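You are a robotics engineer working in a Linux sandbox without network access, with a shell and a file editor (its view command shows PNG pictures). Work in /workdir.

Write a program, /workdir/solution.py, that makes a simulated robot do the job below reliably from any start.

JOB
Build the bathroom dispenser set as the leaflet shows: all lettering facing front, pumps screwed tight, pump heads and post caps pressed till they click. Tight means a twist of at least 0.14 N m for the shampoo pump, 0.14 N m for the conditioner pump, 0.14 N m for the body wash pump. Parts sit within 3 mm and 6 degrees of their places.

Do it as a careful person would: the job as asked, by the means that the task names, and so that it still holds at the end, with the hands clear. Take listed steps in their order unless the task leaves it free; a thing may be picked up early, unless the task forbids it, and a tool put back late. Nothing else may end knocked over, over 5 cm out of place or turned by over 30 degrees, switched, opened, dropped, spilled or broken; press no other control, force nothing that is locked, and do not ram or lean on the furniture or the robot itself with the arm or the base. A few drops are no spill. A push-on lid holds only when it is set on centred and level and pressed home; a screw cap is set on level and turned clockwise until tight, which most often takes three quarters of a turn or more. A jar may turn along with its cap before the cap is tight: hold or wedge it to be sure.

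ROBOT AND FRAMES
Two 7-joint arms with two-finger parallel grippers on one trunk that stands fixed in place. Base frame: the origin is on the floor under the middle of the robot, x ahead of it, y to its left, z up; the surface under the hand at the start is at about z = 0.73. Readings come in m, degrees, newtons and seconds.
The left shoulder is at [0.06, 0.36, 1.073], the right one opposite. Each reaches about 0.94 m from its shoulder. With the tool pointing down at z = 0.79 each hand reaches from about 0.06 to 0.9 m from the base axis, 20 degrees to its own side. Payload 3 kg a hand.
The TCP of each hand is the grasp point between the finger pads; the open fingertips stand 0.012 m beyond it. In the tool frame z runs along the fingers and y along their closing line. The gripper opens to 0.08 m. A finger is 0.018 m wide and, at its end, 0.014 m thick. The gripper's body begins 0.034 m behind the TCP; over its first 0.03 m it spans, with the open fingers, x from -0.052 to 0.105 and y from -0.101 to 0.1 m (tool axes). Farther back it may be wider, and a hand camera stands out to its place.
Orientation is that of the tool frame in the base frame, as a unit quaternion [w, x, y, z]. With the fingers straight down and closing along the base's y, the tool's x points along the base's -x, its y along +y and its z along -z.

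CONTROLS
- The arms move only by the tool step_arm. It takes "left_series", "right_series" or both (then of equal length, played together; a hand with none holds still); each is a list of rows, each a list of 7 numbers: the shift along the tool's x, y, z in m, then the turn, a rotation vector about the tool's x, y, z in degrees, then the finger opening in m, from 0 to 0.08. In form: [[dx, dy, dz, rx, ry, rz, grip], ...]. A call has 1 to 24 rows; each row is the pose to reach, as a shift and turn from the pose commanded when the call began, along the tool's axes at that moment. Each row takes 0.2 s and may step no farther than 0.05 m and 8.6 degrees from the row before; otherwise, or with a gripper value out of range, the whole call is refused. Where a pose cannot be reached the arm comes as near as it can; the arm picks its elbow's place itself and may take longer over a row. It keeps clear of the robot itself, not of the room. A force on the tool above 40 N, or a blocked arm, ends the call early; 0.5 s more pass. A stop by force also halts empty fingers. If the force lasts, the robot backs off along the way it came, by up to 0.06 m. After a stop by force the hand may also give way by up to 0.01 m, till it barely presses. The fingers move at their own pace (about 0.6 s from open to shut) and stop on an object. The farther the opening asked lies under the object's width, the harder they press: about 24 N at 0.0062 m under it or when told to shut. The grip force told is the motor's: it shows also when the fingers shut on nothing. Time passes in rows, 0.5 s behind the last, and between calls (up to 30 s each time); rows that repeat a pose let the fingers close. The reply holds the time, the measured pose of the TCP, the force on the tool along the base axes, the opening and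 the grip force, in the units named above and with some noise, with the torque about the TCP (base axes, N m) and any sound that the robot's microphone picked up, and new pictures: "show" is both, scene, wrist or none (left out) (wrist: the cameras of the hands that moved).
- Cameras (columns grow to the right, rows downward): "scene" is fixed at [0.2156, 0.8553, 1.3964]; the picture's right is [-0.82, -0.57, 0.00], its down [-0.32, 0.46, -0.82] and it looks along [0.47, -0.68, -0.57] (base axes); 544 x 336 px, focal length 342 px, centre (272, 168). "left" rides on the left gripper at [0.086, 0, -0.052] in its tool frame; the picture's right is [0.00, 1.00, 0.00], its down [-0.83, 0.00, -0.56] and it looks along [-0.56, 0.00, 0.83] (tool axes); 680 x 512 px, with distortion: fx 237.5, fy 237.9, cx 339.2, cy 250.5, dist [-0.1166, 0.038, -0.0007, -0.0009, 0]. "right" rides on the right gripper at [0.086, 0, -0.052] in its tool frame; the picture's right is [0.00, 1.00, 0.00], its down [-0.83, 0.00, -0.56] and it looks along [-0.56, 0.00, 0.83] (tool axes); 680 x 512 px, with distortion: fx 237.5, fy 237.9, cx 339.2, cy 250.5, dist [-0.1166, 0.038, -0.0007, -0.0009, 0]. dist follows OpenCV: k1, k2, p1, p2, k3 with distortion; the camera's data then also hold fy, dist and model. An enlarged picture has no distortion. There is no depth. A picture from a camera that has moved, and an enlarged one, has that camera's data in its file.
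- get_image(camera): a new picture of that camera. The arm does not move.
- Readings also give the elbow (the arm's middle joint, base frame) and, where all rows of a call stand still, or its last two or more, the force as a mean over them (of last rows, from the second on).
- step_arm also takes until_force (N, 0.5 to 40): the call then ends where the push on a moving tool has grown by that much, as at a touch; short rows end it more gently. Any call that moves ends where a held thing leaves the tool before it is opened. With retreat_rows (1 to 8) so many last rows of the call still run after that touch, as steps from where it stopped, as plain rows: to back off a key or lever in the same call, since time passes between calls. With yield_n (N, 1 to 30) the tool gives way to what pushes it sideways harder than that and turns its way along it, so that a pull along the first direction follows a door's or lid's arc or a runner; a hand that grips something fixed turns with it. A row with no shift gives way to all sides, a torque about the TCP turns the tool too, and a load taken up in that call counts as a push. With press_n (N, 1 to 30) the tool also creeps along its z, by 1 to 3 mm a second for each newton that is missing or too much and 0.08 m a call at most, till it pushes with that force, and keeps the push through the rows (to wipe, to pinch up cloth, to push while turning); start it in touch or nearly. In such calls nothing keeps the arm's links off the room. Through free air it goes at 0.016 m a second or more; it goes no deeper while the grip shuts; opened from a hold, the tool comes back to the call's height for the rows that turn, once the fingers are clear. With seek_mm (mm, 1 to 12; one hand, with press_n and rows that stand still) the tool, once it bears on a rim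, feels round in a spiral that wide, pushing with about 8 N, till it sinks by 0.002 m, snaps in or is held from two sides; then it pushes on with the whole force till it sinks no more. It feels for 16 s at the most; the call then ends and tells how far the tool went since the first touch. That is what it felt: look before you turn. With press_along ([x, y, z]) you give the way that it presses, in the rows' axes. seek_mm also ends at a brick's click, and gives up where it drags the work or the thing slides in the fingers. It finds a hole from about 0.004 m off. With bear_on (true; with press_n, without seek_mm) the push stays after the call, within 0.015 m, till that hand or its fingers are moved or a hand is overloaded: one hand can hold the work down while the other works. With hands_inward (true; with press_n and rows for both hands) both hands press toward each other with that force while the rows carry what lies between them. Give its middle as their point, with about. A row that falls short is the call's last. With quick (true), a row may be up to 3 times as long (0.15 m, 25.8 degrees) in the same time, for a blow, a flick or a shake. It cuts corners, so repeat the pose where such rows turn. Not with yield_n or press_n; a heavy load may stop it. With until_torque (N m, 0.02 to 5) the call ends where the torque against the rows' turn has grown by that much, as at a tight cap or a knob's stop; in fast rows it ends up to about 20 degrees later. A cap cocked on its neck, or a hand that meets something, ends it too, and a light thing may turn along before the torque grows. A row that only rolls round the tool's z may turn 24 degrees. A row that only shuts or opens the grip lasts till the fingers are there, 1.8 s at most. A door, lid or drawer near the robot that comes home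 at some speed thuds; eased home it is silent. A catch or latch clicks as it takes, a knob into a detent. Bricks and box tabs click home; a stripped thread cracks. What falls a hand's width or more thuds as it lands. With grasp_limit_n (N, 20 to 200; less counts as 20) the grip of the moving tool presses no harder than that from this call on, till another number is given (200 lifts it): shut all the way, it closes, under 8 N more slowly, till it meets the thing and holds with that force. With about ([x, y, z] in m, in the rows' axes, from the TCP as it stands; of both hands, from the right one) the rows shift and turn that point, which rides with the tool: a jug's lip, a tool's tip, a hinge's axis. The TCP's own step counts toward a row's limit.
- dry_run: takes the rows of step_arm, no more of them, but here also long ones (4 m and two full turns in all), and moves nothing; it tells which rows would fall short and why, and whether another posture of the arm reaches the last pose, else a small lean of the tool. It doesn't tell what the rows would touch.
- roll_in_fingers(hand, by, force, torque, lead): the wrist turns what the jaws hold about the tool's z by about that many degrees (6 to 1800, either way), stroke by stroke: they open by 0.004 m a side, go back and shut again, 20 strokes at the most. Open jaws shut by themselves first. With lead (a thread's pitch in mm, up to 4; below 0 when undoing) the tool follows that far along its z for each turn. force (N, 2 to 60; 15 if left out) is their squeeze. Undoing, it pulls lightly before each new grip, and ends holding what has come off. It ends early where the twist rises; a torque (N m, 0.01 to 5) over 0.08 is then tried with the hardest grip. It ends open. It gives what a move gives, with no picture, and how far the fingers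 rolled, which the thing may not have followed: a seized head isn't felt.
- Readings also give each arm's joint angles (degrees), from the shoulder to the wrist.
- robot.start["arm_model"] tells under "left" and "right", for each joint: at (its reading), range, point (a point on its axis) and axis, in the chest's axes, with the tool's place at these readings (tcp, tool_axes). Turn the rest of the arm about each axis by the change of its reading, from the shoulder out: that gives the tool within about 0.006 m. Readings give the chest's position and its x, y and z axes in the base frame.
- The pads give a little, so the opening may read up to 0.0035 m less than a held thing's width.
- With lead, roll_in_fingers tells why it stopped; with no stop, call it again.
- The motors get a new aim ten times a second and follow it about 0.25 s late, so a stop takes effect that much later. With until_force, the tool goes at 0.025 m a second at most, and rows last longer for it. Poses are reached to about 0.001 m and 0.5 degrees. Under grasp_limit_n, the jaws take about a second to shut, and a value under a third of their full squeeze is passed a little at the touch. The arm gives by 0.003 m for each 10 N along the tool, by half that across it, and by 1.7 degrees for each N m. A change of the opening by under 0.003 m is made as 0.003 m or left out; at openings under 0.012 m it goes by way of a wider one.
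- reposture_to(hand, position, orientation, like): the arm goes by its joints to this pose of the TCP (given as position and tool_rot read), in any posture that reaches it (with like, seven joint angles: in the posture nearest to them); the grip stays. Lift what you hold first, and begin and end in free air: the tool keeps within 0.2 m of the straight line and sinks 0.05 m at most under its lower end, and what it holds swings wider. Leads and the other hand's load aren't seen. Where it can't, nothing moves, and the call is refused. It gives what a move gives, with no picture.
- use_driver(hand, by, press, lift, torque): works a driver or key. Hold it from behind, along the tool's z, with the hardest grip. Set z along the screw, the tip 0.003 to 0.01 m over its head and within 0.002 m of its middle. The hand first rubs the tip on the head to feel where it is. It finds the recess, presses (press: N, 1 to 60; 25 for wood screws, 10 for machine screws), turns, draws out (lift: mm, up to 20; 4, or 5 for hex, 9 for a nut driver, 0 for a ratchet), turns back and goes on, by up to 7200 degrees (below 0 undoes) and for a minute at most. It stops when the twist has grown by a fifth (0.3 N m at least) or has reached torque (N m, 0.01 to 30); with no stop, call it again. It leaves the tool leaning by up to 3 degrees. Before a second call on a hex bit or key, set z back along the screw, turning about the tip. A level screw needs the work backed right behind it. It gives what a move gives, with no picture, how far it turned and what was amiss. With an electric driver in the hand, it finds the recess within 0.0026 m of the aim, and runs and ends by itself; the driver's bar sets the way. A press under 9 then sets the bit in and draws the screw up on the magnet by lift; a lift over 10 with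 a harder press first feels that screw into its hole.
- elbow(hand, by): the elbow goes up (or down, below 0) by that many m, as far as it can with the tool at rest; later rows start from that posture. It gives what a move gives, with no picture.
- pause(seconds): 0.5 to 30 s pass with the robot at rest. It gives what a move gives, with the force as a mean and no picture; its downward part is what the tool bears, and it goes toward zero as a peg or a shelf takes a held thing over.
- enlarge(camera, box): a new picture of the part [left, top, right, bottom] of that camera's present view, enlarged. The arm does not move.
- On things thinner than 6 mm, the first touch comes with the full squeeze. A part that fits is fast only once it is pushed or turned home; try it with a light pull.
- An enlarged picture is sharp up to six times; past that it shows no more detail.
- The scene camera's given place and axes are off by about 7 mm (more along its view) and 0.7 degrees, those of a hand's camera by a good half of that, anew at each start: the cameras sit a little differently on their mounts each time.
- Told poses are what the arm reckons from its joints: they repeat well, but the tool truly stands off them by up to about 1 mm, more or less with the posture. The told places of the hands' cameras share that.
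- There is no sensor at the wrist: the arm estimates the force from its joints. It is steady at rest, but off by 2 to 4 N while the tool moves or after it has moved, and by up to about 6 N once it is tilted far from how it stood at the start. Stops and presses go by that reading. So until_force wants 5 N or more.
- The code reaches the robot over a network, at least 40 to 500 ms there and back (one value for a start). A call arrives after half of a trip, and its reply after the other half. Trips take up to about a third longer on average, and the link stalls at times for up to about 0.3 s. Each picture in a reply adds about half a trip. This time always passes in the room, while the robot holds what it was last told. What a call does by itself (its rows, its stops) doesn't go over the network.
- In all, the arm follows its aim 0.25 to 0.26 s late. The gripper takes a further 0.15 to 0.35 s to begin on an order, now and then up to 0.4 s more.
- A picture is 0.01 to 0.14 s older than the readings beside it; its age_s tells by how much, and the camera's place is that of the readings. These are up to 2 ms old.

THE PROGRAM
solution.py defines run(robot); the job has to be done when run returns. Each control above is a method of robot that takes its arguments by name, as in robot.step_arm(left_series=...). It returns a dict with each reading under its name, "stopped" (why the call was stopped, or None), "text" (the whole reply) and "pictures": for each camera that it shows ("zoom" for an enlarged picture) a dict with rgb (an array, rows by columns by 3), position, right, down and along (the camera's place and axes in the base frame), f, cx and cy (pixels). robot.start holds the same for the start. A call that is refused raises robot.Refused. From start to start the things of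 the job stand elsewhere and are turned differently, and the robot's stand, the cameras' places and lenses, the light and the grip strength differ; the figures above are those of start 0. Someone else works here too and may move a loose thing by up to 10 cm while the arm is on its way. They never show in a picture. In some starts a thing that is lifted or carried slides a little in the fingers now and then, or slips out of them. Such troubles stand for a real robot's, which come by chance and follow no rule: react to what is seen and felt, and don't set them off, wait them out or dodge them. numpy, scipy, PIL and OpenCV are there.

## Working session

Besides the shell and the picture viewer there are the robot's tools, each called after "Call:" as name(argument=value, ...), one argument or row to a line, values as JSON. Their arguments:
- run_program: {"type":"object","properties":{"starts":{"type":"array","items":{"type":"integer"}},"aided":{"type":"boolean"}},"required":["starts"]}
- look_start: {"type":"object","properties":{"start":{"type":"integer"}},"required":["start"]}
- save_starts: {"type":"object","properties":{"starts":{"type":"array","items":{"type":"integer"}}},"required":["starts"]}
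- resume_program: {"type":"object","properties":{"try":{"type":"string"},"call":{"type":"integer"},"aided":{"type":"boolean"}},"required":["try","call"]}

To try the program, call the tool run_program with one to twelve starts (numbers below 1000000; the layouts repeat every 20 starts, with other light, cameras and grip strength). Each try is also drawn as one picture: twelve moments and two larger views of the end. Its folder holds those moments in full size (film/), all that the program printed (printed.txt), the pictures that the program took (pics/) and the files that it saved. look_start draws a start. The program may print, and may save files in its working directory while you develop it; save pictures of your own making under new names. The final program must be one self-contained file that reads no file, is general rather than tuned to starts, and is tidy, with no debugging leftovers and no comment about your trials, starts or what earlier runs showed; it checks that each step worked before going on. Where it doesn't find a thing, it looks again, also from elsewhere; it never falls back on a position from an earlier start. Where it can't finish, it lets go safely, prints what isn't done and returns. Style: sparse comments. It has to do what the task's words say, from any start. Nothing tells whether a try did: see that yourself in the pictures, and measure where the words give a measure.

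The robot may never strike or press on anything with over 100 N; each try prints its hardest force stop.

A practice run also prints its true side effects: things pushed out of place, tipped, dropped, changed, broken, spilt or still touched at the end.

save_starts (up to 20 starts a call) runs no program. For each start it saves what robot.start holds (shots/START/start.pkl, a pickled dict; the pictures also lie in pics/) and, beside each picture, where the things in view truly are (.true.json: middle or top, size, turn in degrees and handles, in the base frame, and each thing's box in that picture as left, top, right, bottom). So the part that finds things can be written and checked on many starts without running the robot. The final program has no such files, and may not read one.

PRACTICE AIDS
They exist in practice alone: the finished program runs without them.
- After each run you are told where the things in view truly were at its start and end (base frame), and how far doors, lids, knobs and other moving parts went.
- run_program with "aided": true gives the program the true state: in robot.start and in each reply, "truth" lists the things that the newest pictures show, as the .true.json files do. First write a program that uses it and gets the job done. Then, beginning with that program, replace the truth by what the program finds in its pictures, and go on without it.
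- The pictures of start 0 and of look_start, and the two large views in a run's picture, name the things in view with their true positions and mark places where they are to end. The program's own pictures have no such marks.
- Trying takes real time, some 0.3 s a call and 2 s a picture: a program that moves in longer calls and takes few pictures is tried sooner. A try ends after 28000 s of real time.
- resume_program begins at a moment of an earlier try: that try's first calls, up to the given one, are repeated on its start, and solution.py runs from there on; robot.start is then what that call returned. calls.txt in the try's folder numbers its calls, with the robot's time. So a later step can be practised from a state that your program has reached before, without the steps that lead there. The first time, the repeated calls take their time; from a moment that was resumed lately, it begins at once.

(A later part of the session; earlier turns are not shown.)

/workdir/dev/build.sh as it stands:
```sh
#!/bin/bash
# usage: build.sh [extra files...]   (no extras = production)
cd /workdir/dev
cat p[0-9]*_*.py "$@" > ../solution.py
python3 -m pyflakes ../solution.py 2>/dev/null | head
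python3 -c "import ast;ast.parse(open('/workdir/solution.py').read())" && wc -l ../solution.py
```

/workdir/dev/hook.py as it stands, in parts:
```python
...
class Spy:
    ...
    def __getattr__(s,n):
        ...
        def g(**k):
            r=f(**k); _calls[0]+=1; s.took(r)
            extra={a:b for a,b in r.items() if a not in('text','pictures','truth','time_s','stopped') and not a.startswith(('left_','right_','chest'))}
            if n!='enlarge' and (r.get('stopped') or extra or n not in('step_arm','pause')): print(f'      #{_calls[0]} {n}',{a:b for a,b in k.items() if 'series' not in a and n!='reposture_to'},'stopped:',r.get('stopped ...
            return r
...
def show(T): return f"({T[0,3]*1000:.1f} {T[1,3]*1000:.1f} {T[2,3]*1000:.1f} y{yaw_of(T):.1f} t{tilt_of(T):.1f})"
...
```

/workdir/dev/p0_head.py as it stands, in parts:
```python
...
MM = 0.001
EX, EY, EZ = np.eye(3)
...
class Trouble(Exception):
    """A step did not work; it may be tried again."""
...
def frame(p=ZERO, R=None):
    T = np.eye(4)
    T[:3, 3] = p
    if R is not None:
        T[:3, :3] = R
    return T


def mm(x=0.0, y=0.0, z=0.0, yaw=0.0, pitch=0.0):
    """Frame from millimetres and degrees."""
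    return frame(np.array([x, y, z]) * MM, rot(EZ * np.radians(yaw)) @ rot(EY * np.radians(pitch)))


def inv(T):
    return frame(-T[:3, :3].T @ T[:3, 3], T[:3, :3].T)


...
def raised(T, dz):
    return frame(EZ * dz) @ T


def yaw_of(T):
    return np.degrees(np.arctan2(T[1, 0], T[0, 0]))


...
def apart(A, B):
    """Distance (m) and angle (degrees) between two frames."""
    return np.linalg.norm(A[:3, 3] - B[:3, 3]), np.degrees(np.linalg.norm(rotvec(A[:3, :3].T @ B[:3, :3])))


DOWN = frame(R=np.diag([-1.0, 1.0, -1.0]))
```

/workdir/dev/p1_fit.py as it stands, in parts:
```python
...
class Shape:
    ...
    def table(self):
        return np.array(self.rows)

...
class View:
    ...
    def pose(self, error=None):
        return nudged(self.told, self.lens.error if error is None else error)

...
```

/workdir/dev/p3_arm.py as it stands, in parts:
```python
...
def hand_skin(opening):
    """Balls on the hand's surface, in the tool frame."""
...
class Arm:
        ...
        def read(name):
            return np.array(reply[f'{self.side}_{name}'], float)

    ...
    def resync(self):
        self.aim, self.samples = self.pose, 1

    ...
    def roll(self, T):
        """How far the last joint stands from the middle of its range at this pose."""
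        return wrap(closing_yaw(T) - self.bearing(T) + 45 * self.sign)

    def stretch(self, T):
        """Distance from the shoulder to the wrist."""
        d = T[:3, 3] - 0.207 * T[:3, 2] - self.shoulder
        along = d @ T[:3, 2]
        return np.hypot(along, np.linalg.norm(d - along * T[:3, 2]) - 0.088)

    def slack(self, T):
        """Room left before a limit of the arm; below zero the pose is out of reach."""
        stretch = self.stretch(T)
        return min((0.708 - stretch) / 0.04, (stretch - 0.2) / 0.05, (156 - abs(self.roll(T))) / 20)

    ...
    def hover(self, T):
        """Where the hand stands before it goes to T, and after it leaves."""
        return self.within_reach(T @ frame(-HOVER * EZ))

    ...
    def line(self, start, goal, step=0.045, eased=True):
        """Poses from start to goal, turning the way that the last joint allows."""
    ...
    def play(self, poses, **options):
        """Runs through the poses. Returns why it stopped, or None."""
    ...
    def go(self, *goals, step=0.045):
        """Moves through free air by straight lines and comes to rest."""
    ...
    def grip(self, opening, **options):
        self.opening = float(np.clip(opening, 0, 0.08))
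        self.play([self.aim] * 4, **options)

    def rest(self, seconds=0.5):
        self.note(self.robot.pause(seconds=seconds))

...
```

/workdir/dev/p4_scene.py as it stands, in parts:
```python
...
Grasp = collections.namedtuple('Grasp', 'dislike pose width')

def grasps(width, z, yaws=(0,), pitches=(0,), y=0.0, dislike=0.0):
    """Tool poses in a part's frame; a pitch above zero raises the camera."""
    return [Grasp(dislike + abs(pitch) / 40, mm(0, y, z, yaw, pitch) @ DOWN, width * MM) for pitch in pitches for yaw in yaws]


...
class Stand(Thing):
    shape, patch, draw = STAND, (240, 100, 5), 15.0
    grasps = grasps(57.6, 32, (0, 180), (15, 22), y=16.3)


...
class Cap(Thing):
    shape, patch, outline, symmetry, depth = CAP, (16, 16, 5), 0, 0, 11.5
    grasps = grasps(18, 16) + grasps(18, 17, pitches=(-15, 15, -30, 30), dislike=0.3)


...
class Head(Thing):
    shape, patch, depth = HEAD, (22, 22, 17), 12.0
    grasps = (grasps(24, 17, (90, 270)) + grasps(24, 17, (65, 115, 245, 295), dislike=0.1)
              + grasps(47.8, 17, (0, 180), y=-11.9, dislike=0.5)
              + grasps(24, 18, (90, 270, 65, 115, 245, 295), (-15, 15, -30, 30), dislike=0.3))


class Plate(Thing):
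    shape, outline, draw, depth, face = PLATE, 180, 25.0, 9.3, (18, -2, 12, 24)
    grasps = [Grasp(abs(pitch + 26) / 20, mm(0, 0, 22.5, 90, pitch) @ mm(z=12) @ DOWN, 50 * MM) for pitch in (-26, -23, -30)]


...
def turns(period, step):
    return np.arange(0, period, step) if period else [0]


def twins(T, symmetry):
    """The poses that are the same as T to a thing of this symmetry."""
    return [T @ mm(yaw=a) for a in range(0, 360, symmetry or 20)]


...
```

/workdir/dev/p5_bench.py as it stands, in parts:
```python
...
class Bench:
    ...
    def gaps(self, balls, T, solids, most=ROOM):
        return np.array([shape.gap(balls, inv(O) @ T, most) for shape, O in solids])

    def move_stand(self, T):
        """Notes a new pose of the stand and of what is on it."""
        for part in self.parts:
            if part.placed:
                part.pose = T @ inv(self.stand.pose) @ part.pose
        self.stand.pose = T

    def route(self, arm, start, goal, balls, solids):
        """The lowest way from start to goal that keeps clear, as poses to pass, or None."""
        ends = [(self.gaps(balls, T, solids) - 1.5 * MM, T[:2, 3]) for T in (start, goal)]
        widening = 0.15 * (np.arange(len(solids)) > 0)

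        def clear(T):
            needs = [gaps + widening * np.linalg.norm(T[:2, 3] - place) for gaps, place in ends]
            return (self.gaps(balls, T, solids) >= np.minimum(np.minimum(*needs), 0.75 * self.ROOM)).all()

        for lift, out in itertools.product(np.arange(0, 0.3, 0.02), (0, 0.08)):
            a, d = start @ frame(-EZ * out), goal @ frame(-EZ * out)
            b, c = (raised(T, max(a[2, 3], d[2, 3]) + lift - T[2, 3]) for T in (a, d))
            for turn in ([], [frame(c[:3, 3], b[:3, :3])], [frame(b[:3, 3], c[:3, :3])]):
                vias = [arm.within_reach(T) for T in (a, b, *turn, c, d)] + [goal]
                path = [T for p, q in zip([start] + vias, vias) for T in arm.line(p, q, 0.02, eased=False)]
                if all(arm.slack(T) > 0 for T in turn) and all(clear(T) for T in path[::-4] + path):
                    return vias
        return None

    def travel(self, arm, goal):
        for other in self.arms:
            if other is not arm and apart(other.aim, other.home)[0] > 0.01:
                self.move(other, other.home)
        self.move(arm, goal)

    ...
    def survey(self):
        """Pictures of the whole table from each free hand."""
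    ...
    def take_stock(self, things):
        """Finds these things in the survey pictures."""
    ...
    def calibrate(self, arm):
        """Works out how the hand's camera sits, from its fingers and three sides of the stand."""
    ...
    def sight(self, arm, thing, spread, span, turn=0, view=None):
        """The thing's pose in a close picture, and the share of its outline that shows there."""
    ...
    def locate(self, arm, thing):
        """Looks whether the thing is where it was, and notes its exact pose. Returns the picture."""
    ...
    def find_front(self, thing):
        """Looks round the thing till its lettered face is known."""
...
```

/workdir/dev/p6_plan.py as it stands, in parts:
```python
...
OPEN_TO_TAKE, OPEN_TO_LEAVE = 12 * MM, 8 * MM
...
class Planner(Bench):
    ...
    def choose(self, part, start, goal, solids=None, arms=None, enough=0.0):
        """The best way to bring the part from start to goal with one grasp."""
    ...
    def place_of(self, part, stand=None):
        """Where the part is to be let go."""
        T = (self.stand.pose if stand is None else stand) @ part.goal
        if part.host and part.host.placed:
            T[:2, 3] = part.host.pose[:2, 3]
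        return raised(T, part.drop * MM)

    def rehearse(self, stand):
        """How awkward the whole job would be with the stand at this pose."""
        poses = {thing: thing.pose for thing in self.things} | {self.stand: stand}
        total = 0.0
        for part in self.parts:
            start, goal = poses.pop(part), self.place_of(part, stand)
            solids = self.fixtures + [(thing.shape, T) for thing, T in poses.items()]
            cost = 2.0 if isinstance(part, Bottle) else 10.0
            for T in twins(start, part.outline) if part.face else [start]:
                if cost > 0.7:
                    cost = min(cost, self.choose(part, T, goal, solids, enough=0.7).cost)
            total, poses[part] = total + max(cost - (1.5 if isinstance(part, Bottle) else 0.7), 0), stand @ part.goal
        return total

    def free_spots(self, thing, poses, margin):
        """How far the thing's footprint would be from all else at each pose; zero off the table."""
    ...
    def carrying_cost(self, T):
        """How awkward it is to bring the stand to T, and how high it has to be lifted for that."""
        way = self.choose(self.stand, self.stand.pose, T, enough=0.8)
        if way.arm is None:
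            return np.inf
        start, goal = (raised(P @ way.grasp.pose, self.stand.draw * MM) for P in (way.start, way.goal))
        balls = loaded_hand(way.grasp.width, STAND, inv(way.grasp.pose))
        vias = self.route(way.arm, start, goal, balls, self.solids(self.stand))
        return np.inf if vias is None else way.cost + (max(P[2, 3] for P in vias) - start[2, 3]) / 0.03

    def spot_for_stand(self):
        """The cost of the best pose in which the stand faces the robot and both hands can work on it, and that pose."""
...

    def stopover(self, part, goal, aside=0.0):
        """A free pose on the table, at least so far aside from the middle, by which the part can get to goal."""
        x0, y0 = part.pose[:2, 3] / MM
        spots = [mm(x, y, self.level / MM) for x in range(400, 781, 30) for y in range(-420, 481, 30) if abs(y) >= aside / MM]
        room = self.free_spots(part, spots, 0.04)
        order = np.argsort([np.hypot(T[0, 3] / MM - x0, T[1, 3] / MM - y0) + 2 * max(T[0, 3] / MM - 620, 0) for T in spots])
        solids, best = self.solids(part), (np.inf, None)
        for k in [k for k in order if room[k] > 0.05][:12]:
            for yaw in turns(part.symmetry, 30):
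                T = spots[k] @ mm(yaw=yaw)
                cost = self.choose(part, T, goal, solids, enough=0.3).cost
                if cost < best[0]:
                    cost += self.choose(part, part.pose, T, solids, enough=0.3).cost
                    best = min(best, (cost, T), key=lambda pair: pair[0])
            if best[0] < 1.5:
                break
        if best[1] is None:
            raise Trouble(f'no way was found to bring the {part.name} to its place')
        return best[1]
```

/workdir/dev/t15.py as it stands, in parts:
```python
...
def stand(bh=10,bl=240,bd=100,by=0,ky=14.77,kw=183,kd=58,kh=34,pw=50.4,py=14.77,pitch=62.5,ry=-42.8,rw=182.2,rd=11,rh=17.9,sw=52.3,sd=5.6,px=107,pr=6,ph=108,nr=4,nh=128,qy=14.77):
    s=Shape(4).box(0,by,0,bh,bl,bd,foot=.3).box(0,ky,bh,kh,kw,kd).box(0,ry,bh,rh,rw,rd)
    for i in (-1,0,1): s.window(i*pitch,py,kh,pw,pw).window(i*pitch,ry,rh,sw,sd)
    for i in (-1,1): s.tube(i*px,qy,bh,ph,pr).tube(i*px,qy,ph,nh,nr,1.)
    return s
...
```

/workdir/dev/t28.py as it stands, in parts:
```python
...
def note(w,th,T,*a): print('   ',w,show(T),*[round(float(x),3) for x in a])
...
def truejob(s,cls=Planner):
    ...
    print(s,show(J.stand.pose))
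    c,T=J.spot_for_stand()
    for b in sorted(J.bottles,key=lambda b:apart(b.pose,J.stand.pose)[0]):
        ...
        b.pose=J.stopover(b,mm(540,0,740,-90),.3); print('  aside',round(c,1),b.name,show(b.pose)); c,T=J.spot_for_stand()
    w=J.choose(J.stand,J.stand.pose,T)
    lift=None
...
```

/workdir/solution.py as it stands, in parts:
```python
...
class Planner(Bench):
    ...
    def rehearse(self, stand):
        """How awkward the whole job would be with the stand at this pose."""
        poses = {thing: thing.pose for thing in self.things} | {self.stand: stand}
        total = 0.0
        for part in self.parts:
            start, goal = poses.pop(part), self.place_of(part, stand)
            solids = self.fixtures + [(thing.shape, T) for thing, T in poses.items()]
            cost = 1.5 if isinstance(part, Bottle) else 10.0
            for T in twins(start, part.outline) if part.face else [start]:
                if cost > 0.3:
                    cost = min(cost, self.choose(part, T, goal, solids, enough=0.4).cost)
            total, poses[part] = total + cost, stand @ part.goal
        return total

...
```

```bash
cd /workdir/dev; python3 - <<'EOF'
s=open('p5_bench.py').read()
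s=s.replace('''            for turn in ([], [frame(c[:3, 3], b[:3, :3])], [frame(b[:3, 3], c[:3, :3])]):
''','''            pivots = (c[:3, 3], b[:3, 3], (b + c)[:3, 3] / 2 - 0.05 * EX) if apart(b, c)[1] > 20 else ()
            for turn in [[]] + [[frame(p, b[:3, :3]), frame(p, c[:3, :3])] for p in pivots]:
''')
open('p5_bench.py','w').write(s)
s=open('p6_plan.py').read()
s=s.replace('''    def stopover(self, part, goal, aside=0.0):
        """A free pose on the table, at least so far aside from the middle, by which the part can get to goal."""''','''    def bottles_in_the_way(self):
        """The bottles to be set aside so that the stand can be turned, and the stand's spot."""
        poses = {bottle: bottle.pose for bottle in self.bottles}
        cost, spot = self.spot_for_stand()
        near = sorted(poses, key=lambda bottle: apart(bottle.pose, self.stand.pose)[0])
        aside = []
        for count, bottle in enumerate(near, 1):
            if cost < 4 or apart(bottle.pose, self.stand.pose)[0] > 0.25:
                break
            bottle.pose = None
            without = self.spot_for_stand()
            if without[0] + 1.5 * (count - len(aside)) < cost:
                (cost, spot), aside = without, near[:count]
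        for bottle, T in poses.items():
            bottle.pose = T
        return aside, spot

    def stopover(self, part, goal, away_from=()):
        """A free pose on the table by which the part can get to goal."""''')
s=s.replace(" if abs(y) >= aside / MM]\n","]\n        spots = [T for T in spots if all(apart(T, O)[0] > 0.21 for O in away_from)]\n")
s=s.replace("poses = {thing: thing.pose for thing in self.things} | {self.stand: stand}","poses = {thing: thing.pose for thing in self.things if thing.pose is not None} | {self.stand: stand}")
s=s.replace('''            start, goal = poses.pop(part), self.place_of(part, stand)
''','''            goal = self.place_of(part, stand)
            start = poses.pop(part, goal)
''')
s=s.replace("cost = 2.0 if isinstance","cost = 1.5 if isinstance").replace("total + max(cost - (1.5 if isinstance(part, Bottle) else 0.7), 0)","total + max(cost - (1.5 if isinstance(part, Bottle) else 0.7), 0)")
open('p6_plan.py','w').write(s)
s=open('t28.py').read()
a=s.index("c,T=J.spot_for_stand()"); b=s.index("    w=J.choose(J.stand")
s=s[:a]+'''aside,T=J.bottles_in_the_way(); c=0
    for b in aside:
        b.pose=J.stopover(b,T@b.goal,(T,J.stand.pose)); print('  aside',b.name,show(b.pose))
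'''+s[b:]
open('t28.py','w').write(s)
EOF
grep -n "Bottle" p6_plan.py; python3 t28.py | grep -v spot
```

```text
61:            cost = 1.5 if isinstance(part, Bottle) else 10.0
65:            total, poses[part] = total + max(cost - (1.5 if isinstance(part, Bottle) else 0.7), 0), stand @ part.goal
10 (694.00 -49.00 730.00 yaw 49.00 tilt 0.00)
  -> 0 (540.00 -20.00 730.00 yaw -90.00 tilt 0.00) left lift 15 2.7
   [inf via (670.00 120.00 730.00 yaw -150.00 tilt 0.00) 0.1] l0.08 l0.19 l0.67 l0.00 r0.00 r0.00 r0.01 r0.01 r0.01 r0.00 r0.01 r0.00 l0.00 l0.00 l0.48 5.6
16 (522.00 -154.00 730.00 yaw -17.00 tilt 0.00)
  aside body wash bottle (490.00 300.00 730.00 yaw -150.00 tilt 0.00)
  -> 0 (460.00 -100.00 730.00 yaw -70.00 tilt 0.00) right lift 15 14.6
   l0.08 l0.19 l0.19 l0.00 r0.00 r0.00 r0.01 r0.01 r0.01 r0.00 r0.00 r0.00 l0.00 r0.00 l0.48 15.6
0 (662.00 17.00 730.00 yaw -174.00 tilt 0.00)
  -> 0 (640.00 40.00 730.00 yaw -140.00 tilt 0.00) left lift 15 27.1
   l0.08 l0.08 l0.37 l0.00 r0.74 r0.74 r0.15 r0.02 r0.05 r0.06 r0.10 r0.00 l0.53 l0.00 l0.48 28.9
1 (510.00 -96.00 730.00 yaw 6.00 tilt 0.00)
  -> 0 (520.00 -60.00 730.00 yaw -60.00 tilt 0.00) right lift 15 2.2
   l0.08 l0.19 l0.41 l0.00 r0.00 r0.72 r0.01 r0.01 r0.01 r0.59 r0.00 r0.00 l0.00 l0.05 l0.48 3.3
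14 (676.00 6.00 730.00 yaw 171.00 tilt 0.00)
  -> 0 (580.00 40.00 730.00 yaw -90.00 tilt 0.00) left lift 15 2.5
   l0.35 l0.19 l0.58 l0.00 r0.00 r0.00 r0.07 r0.01 r0.01 r0.10 r0.00 r0.00 l0.00 l0.00 l0.48 3.8
15 (603.00 75.00 730.00 yaw 97.00 tilt 0.00)
  aside body wash bottle (490.00 -360.00 730.00 yaw -150.00 tilt 0.00)
  -> 0 (540.00 60.00 730.00 yaw -70.00 tilt 0.00) right lift 15 6.5
   l1.27 l0.19 r0.08 l0.00 r0.00 r0.00 r0.01 r0.01 r0.01 r0.00 r0.00 r0.00 l0.00 l0.00 l0.48 7.4
18 (591.00 -11.00 730.00 yaw 19.00 tilt 0.00)
  -> 0 (540.00 -40.00 730.00 yaw -70.00 tilt 0.00) left lift 15 4.1
   l0.44 l0.44 r0.08 l0.00 r0.07 r0.00 r0.01 r0.01 r0.01 r0.00 r0.00 r0.00 l0.00 l0.00 l0.48 5.3
3 (675.00 -168.00 730.00 yaw -176.00 tilt 0.00)
  -> 0 (680.00 -120.00 730.00 yaw -130.00 tilt 0.00) right lift 15 7.8Traceback (most recent call last):
  File "/workdir/dev/t28.py", line 35, in <module>
    S=J.stopover(p,g); out.append(f'[{w.cost:.1f} via {show(S)} {J.choose(p,p.pose,S).cost:.1f}]'); p.pose=S; w=J.choose(p,p.pose,g)
  File "/workdir/dev/p6_plan.py", line 153, in stopover
    raise Trouble(f'no way was found to bring the {part.name} to its place')
dv.Trouble: no way was found to bring the body wash bottle to its place
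```

```bash
cd /workdir/dev; python3 - <<'EOF'
s=open('p6_plan.py').read()
a=s.index("            cost = 1.5 if isinstance"); b=s.index("        return total\n")
s=s[:a]+'''            cost = np.inf
            for T in twins(start, part.outline) if part.face else [start]:
                if cost > 0.7:
                    cost = min(cost, self.choose(part, T, goal, solids, enough=0.7).cost)
            if cost > 2:
                cost = min(cost, 2 + sum(self.choose(part, T, T, solids, enough=0.7).cost for T in (start, goal)), 10)
            total, poses[part] = total + max(cost - 0.7, 0), stand @ part.goal
'''+s[b:]
a=s.index("        x0, y0 = part.pose"); b=s.index("            for yaw in turns(part.symmetry, 30)")
s=s[:a]+'''        def reached(A, B):
            return any(max(arm.stretch(T @ part.grasps[0].pose) for T in (A, B)) < reach for arm in self.arms)

        reach = max(0.69, *(min(arm.stretch(T @ part.grasps[0].pose) for arm in self.arms) + 0.001 for T in (part.pose, goal)))
        spots = [mm(x, y, self.level / MM) for x in range(400, 781, 20) for y in range(-420, 481, 30)]
        spots = [T for T in spots if reached(part.pose, T) and reached(T, goal) and all(apart(T, O)[0] > 0.21 for O in away_from)]
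        room = self.free_spots(part, spots, 0.03)
        costs = [apart(T, part.pose)[0] + 2 * max(T[0, 3] - 0.62, 0) + 8 * max(0.06 - r, 0) for T, r in zip(spots, room)]
        solids, best = self.solids(part), (np.inf, None)
        for k in [k for k in np.argsort(costs) if room[k] > 0.02][:15]:
'''+s[b:]
open('p6_plan.py','w').write(s)
EOF
python3 t28.py 0 3 6 8 9 10 16| grep -v spot
```

```text
0 (662.00 17.00 730.00 yaw -174.00 tilt 0.00)
  -> 0 (640.00 40.00 730.00 yaw -140.00 tilt 0.00) left lift 15 35.2
   l0.08 l0.08 l0.37 l0.00 r0.74 r0.74 r0.15 r0.02 r0.05 r0.06 r0.10 r0.00 l0.53 l0.00 l0.48 37.6
3 (675.00 -168.00 730.00 yaw -176.00 tilt 0.00)
  aside conditioner bottle (700.00 60.00 730.00 yaw -120.00 tilt 0.00)
  -> 0 (540.00 -100.00 730.00 yaw -100.00 tilt 0.00) right lift 15 20.2
   l0.08 r0.12 [inf via (620.00 360.00 730.00 yaw -150.00 tilt 0.00) 0.1] l0.19 l0.00 r0.00 r0.00 r0.01 r0.01 r0.01 r0.00 r0.50 r0.00 l0.00 l0.00 l0.48 23.5
6 (589.00 21.00 730.00 yaw 6.00 tilt 0.00)
  -> 0 (589.00 21.00 730.00 yaw 6.00 tilt 0.00) None lift None 5.2Traceback (most recent call last):
  File "/workdir/dev/t28.py", line 35, in <module>
    S=J.stopover(p,g); out.append(f'[{w.cost:.1f} via {show(S)} {J.choose(p,p.pose,S).cost:.1f}]'); p.pose=S; w=J.choose(p,p.pose,g)
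  File "/workdir/dev/p6_plan.py", line 158, in stopover
    raise Trouble(f'no way was found to bring the {part.name} to its place')
dv.Trouble: no way was found to bring the shampoo name plate to its place
```

```bash
cd /workdir/dev; python3 - <<'EOF'
s=open('p6_plan.py').read()
s=s.replace("            if cost > 2:\n                cost = min(cost, 2 + sum(self.choose(part, T, T, solids, enough=0.7).cost for T in (start, goal)), 10)\n","            if cost > 2 and part.patch:\n                cost = min(cost, 2 + sum(self.choose(part, T, T, solids, enough=0.7).cost for T in (start, goal)))\n")
s=s.replace("total + max(cost - 0.7, 0)","total + np.clip(cost - 0.7, 0, 10)")
open('p6_plan.py','w').write(s)
EOF
python3 t28.py 6 8 9 0
```

```text
6 (589.00 21.00 730.00 yaw 6.00 tilt 0.00)
    spot (589.00 21.00 730.00 yaw 6.00 tilt 0.00) 3.402 0.031 0.0 30.746
  -> 0 (589.00 21.00 730.00 yaw 6.00 tilt 0.00) None lift None 4.7Traceback (most recent call last):
  File "/workdir/dev/t28.py", line 35, in <module>
    S=J.stopover(p,g); out.append(f'[{w.cost:.1f} via {show(S)} {J.choose(p,p.pose,S).cost:.1f}]'); p.pose=S; w=J.choose(p,p.pose,g)
  File "/workdir/dev/p6_plan.py", line 158, in stopover
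    raise Trouble(f'no way was found to bring the {part.name} to its place')
dv.Trouble: no way was found to bring the shampoo name plate to its place
```

```bash
cd /workdir/dev; cat > t29.py <<'EOF'
from t28 import *
np.set_printoptions(precision=1,suppress=True,linewidth=200)
J=truejob(6); print(show(J.table),show(J.leaflet))
for b in J.bottles: b.pose=None
T=mm(500,0,730,-90)
names=['table','wall','leaf']+[t.name for t in J.things if t.pose is not None]
for g in Stand.grasps:
  for P in (J.stand.pose,):
    print([round(a.slack(P@g.pose),2) for a in J.arms],{n:round(x*1000,1) for n,x in zip(names,J.gaps(hand_skin(.07),P@g.pose,J.solids())) if x<.02})
print(J.choose(J.stand,J.stand.pose,T).cost,J.carrying_cost(T))
print(J.spot_for_stand())
EOF
python3 t29.py
```

```text
(697.00 55.50 730.20 yaw 0.00 tilt 0.00) (790.00 69.00 730.20 yaw -91.00 tilt 0.00)
[np.float64(2.01), np.float64(3.12)] {'table': np.float64(18.5), 'pump rack': np.float64(-5.4), 'stand': np.float64(2.5), 'shampoo pump': np.float64(17.5)}
[np.float64(2.72), np.float64(3.08)] {'table': np.float64(18.5), 'pump rack': np.float64(-5.3), 'stand': np.float64(2.5)}
[np.float64(1.43), np.float64(2.58)] {'table': np.float64(17.9), 'pump rack': np.float64(-5.4), 'stand': np.float64(2.5), 'shampoo pump': np.float64(17.5)}
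[np.float64(2.78), np.float64(3.16)] {'table': np.float64(17.9), 'pump rack': np.float64(-2.1), 'stand': np.float64(2.5)}
inf inf
(inf, array([[ 1. , -0.1,  0. ,  0.6],
       [ 0.1,  1. ,  0. ,  0. ],
       [ 0. ,  0. ,  1. ,  0.7],
       [ 0. ,  0. ,  0. ,  1. ]]))
```

```bash
cd /workdir/dev; python3 - <<'EOF'
s=open('p4_scene.py').read()
s=s.replace('''def grasps(width, z, yaws=(0,), pitches=(0,), y=0.0, dislike=0.0):
    """Tool poses in a part's frame; a pitch above zero raises the camera."""
    return [Grasp(dislike + abs(pitch) / 40, mm(0, y, z, yaw, pitch) @ DOWN, width * MM) for pitch in pitches for yaw in yaws]
''','''def grasps(width, z, yaws=(0,), pitches=(0,), y=0.0, ahead=0.0, dislike=0.0):
    """Tool poses in a part's frame; ahead is away from the camera's side, and a pitch above zero raises the camera."""
    return [Grasp(dislike + abs(pitch) / 40, mm(0, y, z, yaw) @ mm(ahead, pitch=pitch) @ DOWN, width * MM)
            for pitch in pitches for yaw in yaws]
''')
s=s.replace("    grasps = grasps(57.6, 32, (0, 180), (15, 22), y=16.3)\n","""    grasps = (grasps(57.6, 32, (0, 180), (15, 22), y=16.3) + grasps(57.6, 32, (0, 180), y=16.3, ahead=24, dislike=1.0)
              + grasps(57.6, 32, (0, 180), y=16.3, ahead=38, dislike=1.5))
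""")
open('p4_scene.py','w').write(s)
s=open('p6_plan.py').read()
s=s.replace("way.cost + (max(P[2, 3] for P in vias) - start[2, 3]) / 0.03","way.cost + (max(P[2, 3] for P in vias) - start[2, 3]) * (30 + abs(way.grasp.pose[0, 3]) * 1e4)")
open('p6_plan.py','w').write(s)
EOF
python3 t28.py 6 8 9 0
```

```text
6 (589.00 21.00 730.00 yaw 6.00 tilt 0.00)
    spot (500.00 60.00 730.00 yaw -100.00 tilt 0.00) 0.598 0.038 28.094 0.946
    spot (500.00 60.00 730.00 yaw -80.00 tilt 0.00) 1.054 0.027 28.094 10.0
    spot (540.00 120.00 730.00 yaw -50.00 tilt 0.00) 2.751 0.018 22.694 0.768
    spot (589.00 21.00 730.00 yaw 6.00 tilt 0.00) 3.402 0.031 0.0 30.746
    spot (520.00 60.00 730.00 yaw -100.00 tilt 0.00) 0.492 0.039 28.094 10.0
    spot (480.00 60.00 730.00 yaw -90.00 tilt 0.00) 0.829 0.033 1.094 0.838
    spot (520.00 80.00 730.00 yaw -70.00 tilt 0.00) 1.278 0.027 1.094 0.746
  aside body wash bottle (540.00 420.00 730.00 yaw -150.00 tilt 0.00)
  -> 0 (480.00 60.00 730.00 yaw -90.00 tilt 0.00) right lift 15 27.4
   l1.76 l0.19 l0.19 l0.00 r0.70 r1.54 r0.01 r0.01 r0.01 r0.00 r0.00 r0.00 l0.00 l0.00 r0.48 29.6
8 (683.00 -30.00 730.00 yaw -171.00 tilt 0.00)
    spot (540.00 -80.00 730.00 yaw -90.00 tilt 0.00) 0.947 0.033 0.525 2.227
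    spot (580.00 -80.00 730.00 yaw -90.00 tilt 0.00) 1.156 0.031 0.525 10.0
    spot (580.00 -80.00 730.00 yaw -110.00 tilt 0.00) 1.457 0.028 0.525 10.25
    spot (620.00 -60.00 730.00 yaw -120.00 tilt 0.00) 1.498 0.036 0.525 10.0
    spot (600.00 -60.00 730.00 yaw -140.00 tilt 0.00) 1.715 0.055 0.722 10.0
    spot (640.00 -40.00 730.00 yaw -140.00 tilt 0.00) 2.012 0.049 0.721 10.0
    spot (660.00 -40.00 730.00 yaw -120.00 tilt 0.00) 2.091 0.031 0.525 11.082
    spot (660.00 -20.00 730.00 yaw -100.00 tilt 0.00) 2.163 0.023 0.525 10.0
    spot (600.00 -20.00 730.00 yaw -150.00 tilt 0.00) 2.283 0.035 0.525 0.013
  -> 0 (600.00 -20.00 730.00 yaw -150.00 tilt 0.00) right lift 15 19.4
   l0.08 l0.08 l0.08 l0.00 r0.71 r0.00 r0.01 r0.01 r0.01 r0.00 r0.00 r0.00 l0.00 l0.00 l0.48 20.3
9 (496.00 65.00 730.00 yaw -116.00 tilt 0.00)
    spot (496.00 65.00 730.00 yaw -116.00 tilt 0.00) -0.439 0.042 0.0 10.0
    spot (540.00 20.00 730.00 yaw -80.00 tilt 0.00) 0.207 0.05 0.525 10.0
    spot (520.00 60.00 730.00 yaw -80.00 tilt 0.00) 0.25 0.049 0.525 10.0
    spot (540.00 60.00 730.00 yaw -100.00 tilt 0.00) 0.315 0.049 0.525 10.0
    spot (560.00 20.00 730.00 yaw -100.00 tilt 0.00) 0.381 0.042 0.525 10.0
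    spot (500.00 60.00 730.00 yaw -100.00 tilt 0.00) 0.447 0.037 0.525 10.0
    spot (500.00 20.00 730.00 yaw -70.00 tilt 0.00) 0.45 0.039 0.525 10.0
    spot (560.00 60.00 730.00 yaw -80.00 tilt 0.00) 0.451 0.045 0.525 10.0
    spot (500.00 60.00 730.00 yaw -60.00 tilt 0.00) 0.56 0.048 0.525 10.0
    spot (580.00 60.00 730.00 yaw -100.00 tilt 0.00) 0.581 0.057 0.525 10.0
    spot (540.00 60.00 730.00 yaw -120.00 tilt 0.00) 0.632 0.056 0.525 10.0
    spot (540.00 60.00 730.00 yaw -60.00 tilt 0.00) 0.747 0.04 0.525 10.0
    spot (496.00 65.00 730.00 yaw -116.00 tilt 0.00) -0.439 0.042 0.0 10.0
    spot (540.00 20.00 730.00 yaw -80.00 tilt 0.00) 0.207 0.05 0.525 10.0
    spot (520.00 60.00 730.00 yaw -80.00 tilt 0.00) 0.25 0.049 0.525 10.0
    spot (540.00 60.00 730.00 yaw -100.00 tilt 0.00) 0.315 0.049 0.525 10.0
    spot (560.00 20.00 730.00 yaw -100.00 tilt 0.00) 0.381 0.042 0.525 10.0
    spot (500.00 60.00 730.00 yaw -100.00 tilt 0.00) 0.447 0.037 0.525 10.0
    spot (500.00 20.00 730.00 yaw -70.00 tilt 0.00) 0.45 0.039 0.525 10.0
    spot (560.00 60.00 730.00 yaw -80.00 tilt 0.00) 0.451 0.045 0.525 10.0
    spot (500.00 60.00 730.00 yaw -60.00 tilt 0.00) 0.56 0.048 0.525 10.0
    spot (580.00 60.00 730.00 yaw -100.00 tilt 0.00) 0.581 0.057 0.525 10.0
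    spot (540.00 60.00 730.00 yaw -120.00 tilt 0.00) 0.632 0.056 0.525 10.0
    spot (540.00 60.00 730.00 yaw -60.00 tilt 0.00) 0.747 0.04 0.525 10.0
  -> 0 (496.00 65.00 730.00 yaw -116.00 tilt 0.00) left lift 15 32.5Traceback (most recent call last):
  File "/workdir/dev/t28.py", line 35, in <module>
    S=J.stopover(p,g); out.append(f'[{w.cost:.1f} via {show(S)} {J.choose(p,p.pose,S).cost:.1f}]'); p.pose=S; w=J.choose(p,p.pose,g)
  File "/workdir/dev/p6_plan.py", line 158, in stopover
    raise Trouble(f'no way was found to bring the {part.name} to its place')
dv.Trouble: no way was found to bring the shampoo pump head to its place
```

```bash
cd /workdir/dev; python3 - <<'EOF'
s=open('p4_scene.py').read()
s=s.replace("grasps(18, 17, pitches=(-15, 15, -30, 30), dislike=0.3)","grasps(18, 17, pitches=(-20, 20, 35), dislike=0.4)")
a=s.index("    grasps = (grasps(24, 17, (90, 270))"); b=s.index("class Plate(")
s=s[:a]+'''    grasps = (grasps(24, 17, (90, 270)) + grasps(24, 17, (62, 118, 242, 298), dislike=0.1)
              + grasps(47.8, 17, (0, 180), (0, -20, 20), y=-11.9, dislike=0.5)
              + grasps(24, 18, (90, 270, 62, 118, 242, 298), (-20, 20, 35), dislike=0.4))


'''+s[b:]
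open('p4_scene.py','w').write(s)
EOF
python3 t28.py 6 8 9 0 | grep -v spot
cat > p7_job.py <<'EOF'


# ---------------------------------------------------------------- the job

class Job(Planner):
    def slide(self, arm, goal, force=8):
        """Goes slowly to goal. Returns whether it was stopped by a touch."""
        stopped = arm.play(arm.line(arm.aim, goal, 0.005, eased=False) + [goal], until_force=force)
        note('slid', None, None, f'{apart(arm.pose, goal)[0] / MM:.1f} left', np.round(arm.force, 1))
        return stopped

    def pick(self, part, goal):
        """Takes the part up with a grasp that suits goal. Returns the way chosen."""
        way = self.choose(part, part.pose, goal)
        if way.arm is None:
            raise Trouble(f'the {part.name} is out of reach')
        arm, part.pose = way.arm, way.start
        note('pick', part, part.pose, arm.side, way.cost, show(way.grasp.pose), round(arm.roll(part.pose @ way.grasp.pose)))
        arm.opening = way.grasp.width + OPEN_TO_TAKE
        self.travel(arm, arm.hover(part.pose @ way.grasp.pose))
        self.locate(arm, part)
        tool = part.pose @ way.grasp.pose
        arm.go(tool @ frame(-0.022 * EZ))
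        if self.slide(arm, tool):
            raise Trouble(f'the fingers met something on the way to the {part.name}')
        arm.grip(0)
        note('gripped', None, None, arm.width * 1000, arm.squeeze)
        if not -0.004 < arm.width - way.grasp.width < 0.002:
            raise Trouble(f'the {part.name} was not gripped')
        arm.load, arm.held = part, inv(arm.pose) @ part.pose
        arm.go(raised(arm.aim, part.draw * MM))
        return way

    def let_go(self, arm):
        part, arm.load = arm.load, None
        part.pose = arm.pose @ arm.held
        arm.grip(arm.width + OPEN_TO_LEAVE + MM)
        arm.go(arm.hover(arm.aim))

    def check_hold(self, arm):
        T, share = self.sight(arm, arm.load, (1e-3, 1e-3, 1e-3, 0.01, 0.01, 0.03), 0)
        D = inv(arm.pose @ arm.held) @ T
        note('hold', None, None, show(D))
        arm.held = inv(arm.pose) @ T

    def shift(self, part, goal):
        """Sets the part down elsewhere on the table."""
        way = self.pick(part, goal)
        arm, tool = way.arm, way.goal @ way.grasp.pose
        self.travel(arm, raised(tool, 0.015))
        arm.go(tool, step=0.01)
        self.let_go(arm)
        part.pose = way.goal
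        self.locate(arm, part)

    def set_up_stand(self):
        aside, spot = self.bottles_in_the_way()
        for bottle in aside:
            self.find_front(bottle)
            self.shift(bottle, self.stopover(bottle, spot @ bottle.goal, (spot, self.stand.pose)))
        if spot is not self.stand.pose:
            self.shift(self.stand, spot)

    def aim_at(self, arm, part):
        """Looks at the stand and at what takes the part."""
        T, share = self.sight(arm, self.stand, (1, 1, 1e-3, 0, 0, 1), 4, 3)
        self.move_stand(T)
        if part.host:
            part.host.pose, share = self.sight(arm, part.host, (1e-3, 1e-3, 0, 0, 0, 0), 0)

    def install(self, part):
        self.find_front(part)
        if part.patch and self.choose(part, part.pose, self.place_of(part)).cost > 2:
            self.shift(part, self.stopover(part, self.place_of(part)))
        way = self.pick(part, self.place_of(part))
        arm, spin = way.arm, mm(yaw=yaw_of(way.goal) - yaw_of(self.place_of(part)))
        self.travel(arm, raised(way.goal, (part.depth + 14) * MM) @ inv(arm.held))
        self.check_hold(arm)
        self.aim_at(arm, part)
        seat = self.place_of(part) @ spin @ inv(arm.held)
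        arm.go(raised(seat, (part.depth + 3) * MM))
        self.slide(arm, seat)
        self.fasten(arm, part, seat)
        self.let_go(arm)
        part.pose, part.placed = self.place_of(part) @ mm(z=-part.drop), True
        T, share = self.sight(arm, part, (2e-3, 2e-3, 2e-3, 0, 0, 0.05), 0)
        note('placed', part, inv(self.stand.pose) @ T, share)

    def fasten(self, arm, part, seat):
        def tell(w):
            note(w, None, None, f'{(arm.pose[2, 3] - seat[2, 3]) / MM:.1f} over', np.round(arm.force, 1), np.round(arm.torque, 3), arm.width)
        if isinstance(part, (Cap, Head)):
            arm.play([arm.aim] * 8, press_n=22)
            tell('pressed')
            print(arm.reply['text'])
            arm.go(raised(arm.aim, 0.002))
            tell('eased')
        if isinstance(part, Pump):
            arm.rest()
            tell('on')
            arm.note(self.robot.roll_in_fingers(hand=arm.side, by=720, force=20, torque=0.2, lead=3))
            arm.resync()
            arm.opening = arm.width
            tell('rolled')
            print(arm.reply['text'])

    def build(self):
        self.survey()
        self.take_stock([self.pump_rack, self.stand])
        for arm in self.arms[::-1]:
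            self.calibrate(arm)
        self.take_stock([t for t in self.things if t is not self.stand])
        self.set_up_stand()
        for part in self.parts:
            self.install(part)
        for arm in self.arms:
            self.travel(arm, arm.home)
EOF
cat > x10.py <<'EOF'
def run(robot):
    Job(Spy(robot)).build()
EOF
sed -i "s/and not a.startswith(('left_','right_','chest'))}/and not a.startswith(('left_','right_','chest')) and 'joints allow' not in a}/" hook.py
./build.sh hook.py x10.py
```

```text
6 (589.00 21.00 730.00 yaw 6.00 tilt 0.00)
  aside body wash bottle (540.00 420.00 730.00 yaw -150.00 tilt 0.00)
  -> 0 (480.00 60.00 730.00 yaw -90.00 tilt 0.00) right lift 15 38.2
1492 ../solution.pyTraceback (most recent call last):
  File "/workdir/dev/t28.py", line 35, in <module>
    S=J.stopover(p,g); out.append(f'[{w.cost:.1f} via {show(S)} {J.choose(p,p.pose,S).cost:.1f}]'); p.pose=S; w=J.choose(p,p.pose,g)
  File "/workdir/dev/p6_plan.py", line 158, in stopover
    raise Trouble(f'no way was found to bring the {part.name} to its place')
dv.Trouble: no way was found to bring the right post cap to its place
```

Call:
run_program(
  starts=[19],
  aided=true,
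)

```text
start 19: the program crashed; ended at 294 s after 134 calls; force stops 0; side effects: none; picture: runs/014_start19/film.png
truly, at the start (base frame, m): dispenser stand middle [0.607, 0.03, 0.794], turned -83.0 degrees; shampoo bottle middle [0.682, 0.203, 0.791], turned 95.0 degrees; shampoo name plate middle [0.522, 0.322, 0.748], turned -101.0 degrees; conditioner bottle middle [0.762, 0.486, 0.791], turned 155.0 degrees; conditioner name plate middle [0.506, 0.242, 0.748], turned -101.0 degrees; body wash bottle middle [0.735, 0.02, 0.791], turned -139.0 degrees; body wash name plate middle [0.538, 0.403, 0.748], turned -101.0 degrees; lock bar middle [0.614, 0.376, 0.746], turned -82.0 degrees; shampoo pump middle [0.746, -0.178, 0.806], turned -101.0 degrees; shampoo pump head middle [0.618, -0.349, 0.74], turned -133.0 degrees; conditioner pump middle [0.735, -0.235, 0.806], turned -101.0 degrees; conditioner pump head middle [0.537, -0.175, 0.74], turned -98.0 degrees; body wash pump middle [0.725, -0.292, 0.806], turned -101.0 degrees; body wash pump head middle [0.494, -0.248, 0.74], turned -94.0 degrees; post cap middle [0.503, -0.089, 0.739], turned -101.0 degrees; post cap middle [0.546, -0.127, 0.739], turned -123.0 degrees
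truly, at the end (base frame, m): dispenser stand middle [0.607, 0.03, 0.794], turned -83.0 degrees; shampoo bottle middle [0.616, 0.093, 0.803], turned -83.0 degrees; shampoo name plate middle [0.522, 0.322, 0.748], turned -101.0 degrees; conditioner bottle middle [0.623, 0.032, 0.803], turned -83.0 degrees; conditioner name plate middle [0.506, 0.242, 0.748], turned -101.0 degrees; body wash bottle middle [0.631, -0.03, 0.803], turned -83.0 degrees; body wash name plate middle [0.538, 0.403, 0.748], turned -101.0 degrees; lock bar middle [0.61, 0.031, 0.856], turned -85.0 degrees; shampoo pump middle [0.746, -0.178, 0.806], turned -101.0 degrees; shampoo pump head middle [0.618, -0.349, 0.74], turned -133.0 degrees; conditioner pump middle [0.735, -0.235, 0.806], turned -101.0 degrees; conditioner pump head middle [0.537, -0.175, 0.74], turned -98.0 degrees; body wash pump middle [0.725, -0.292, 0.806], turned -101.0 degrees; body wash pump head middle [0.494, -0.248, 0.74], turned -94.0 degrees; post cap middle [0.733, 0.159, 0.739], turned 162.0 degrees; post cap middle [0.546, -0.127, 0.739], turned -123.0 degrees
 y0.0 t0.1) 
  #128 v38 t282 c29 sight stand (605.3 26.5 730.9 y-86.6 t0.0) 0.427  | err -1.7 -3.5 0.4 y-3.6 truetilt 0
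      #130 step_arm {'until_force': 8} stopped: stopped in row 3 (right hand): the force on the tool changed by as much as was asked; the commanded pose now lies on the row's line, as far along as the tool got {'stopped in row 3 (right hand)': "the force on the tool changed by as much as was asked; the commanded pose now lies on the row's line, as far along as the tool got"}
  #130 v38 t285 c29 slid   20.0 left [-1.6  2.4  2.4] 
  #131 v38 t288 c29 pressed   18.3 over [-4.3  2.5 20.9] [-0.21 -0.02  0.  ] 0.017 
time_s: 287.6
left_position: [0.4785, 0.449, 1.0908]
left_tool_rot: [0.001, -0.001, 1.0, 0.0]
left_wrist_force: [-0.1, -0.3, 0.0]
left_mean force: [-0.02, -0.26, -0.07]
left_torque: [0.07, 0.15, 0.05]
left_gripper_width: 0.0486
left_gripper_force: 0.0
left_joint angles: [-10.0, -21.7, -1.9, 138.5, -0.7, 63.1, -11.3]
left_elbow: [0.0198, 0.3559, 1.397]
right_position: [0.6171, 0.1355, 0.8823]
right_tool_rot: [-0.005, 0.727, -0.687, -0.001]
right_wrist_force: [-4.3, 2.5, 20.9]
right_mean force: [-3.81, 2.54, 18.45]
right_torque: [-0.21, -0.02, 0.0]
right_gripper_width: 0.0167
right_gripper_force: 41.4
right_joint angles: [53.3, 48.7, -16.5, 75.0, 14.9, 57.9, -58.9]
right_elbow: [0.2518, -0.1419, 1.2221]
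right joints allow a turn about the tool's z of: [190.0, -170.0]
chest position: [-0.0005, -0.0002, 1.073]
chest axes: [[1.0, 0.0, 0.0005], [0.0, 1.0, 0.0001], [-0.0005, -0.0001, 1.0]]
  #132 v38 t289 c29 eased   18.3 over [-3.8  3.1 19.2] [-0.19 -0.06  0.  ] 0.017 
      #134 step_arm {} stopped: None {'heard': 'thud'}
Traceback (most recent call last):
  File "solution.py", line 1492, in run
    Job(Spy(robot)).build()
    ~~~~~~~~~~~~~~~~~~~~~^^
  File "solution.py", line 1447, in build
    self.install(part)
    ~~~~~~~~~~~~^^^^^^
  File "solution.py", line 1416, in install
    self.let_go(arm)
    ~~~~~~~~~~~^^^^^
  File "solution.py", line 1370, in let_go
    arm.go(arm.hover(arm.aim))
    ~~~~~~^^^^^^^^^^^^^^^^^^^^
  File "solution.py", line 627, in go
    raise Trouble(f'the {self.side} arm fell short by {off / MM:.0f} mm and {turn:.0f} degrees')
<run_path>.Trouble: the right arm fell short by 14 mm and 1 degrees
```

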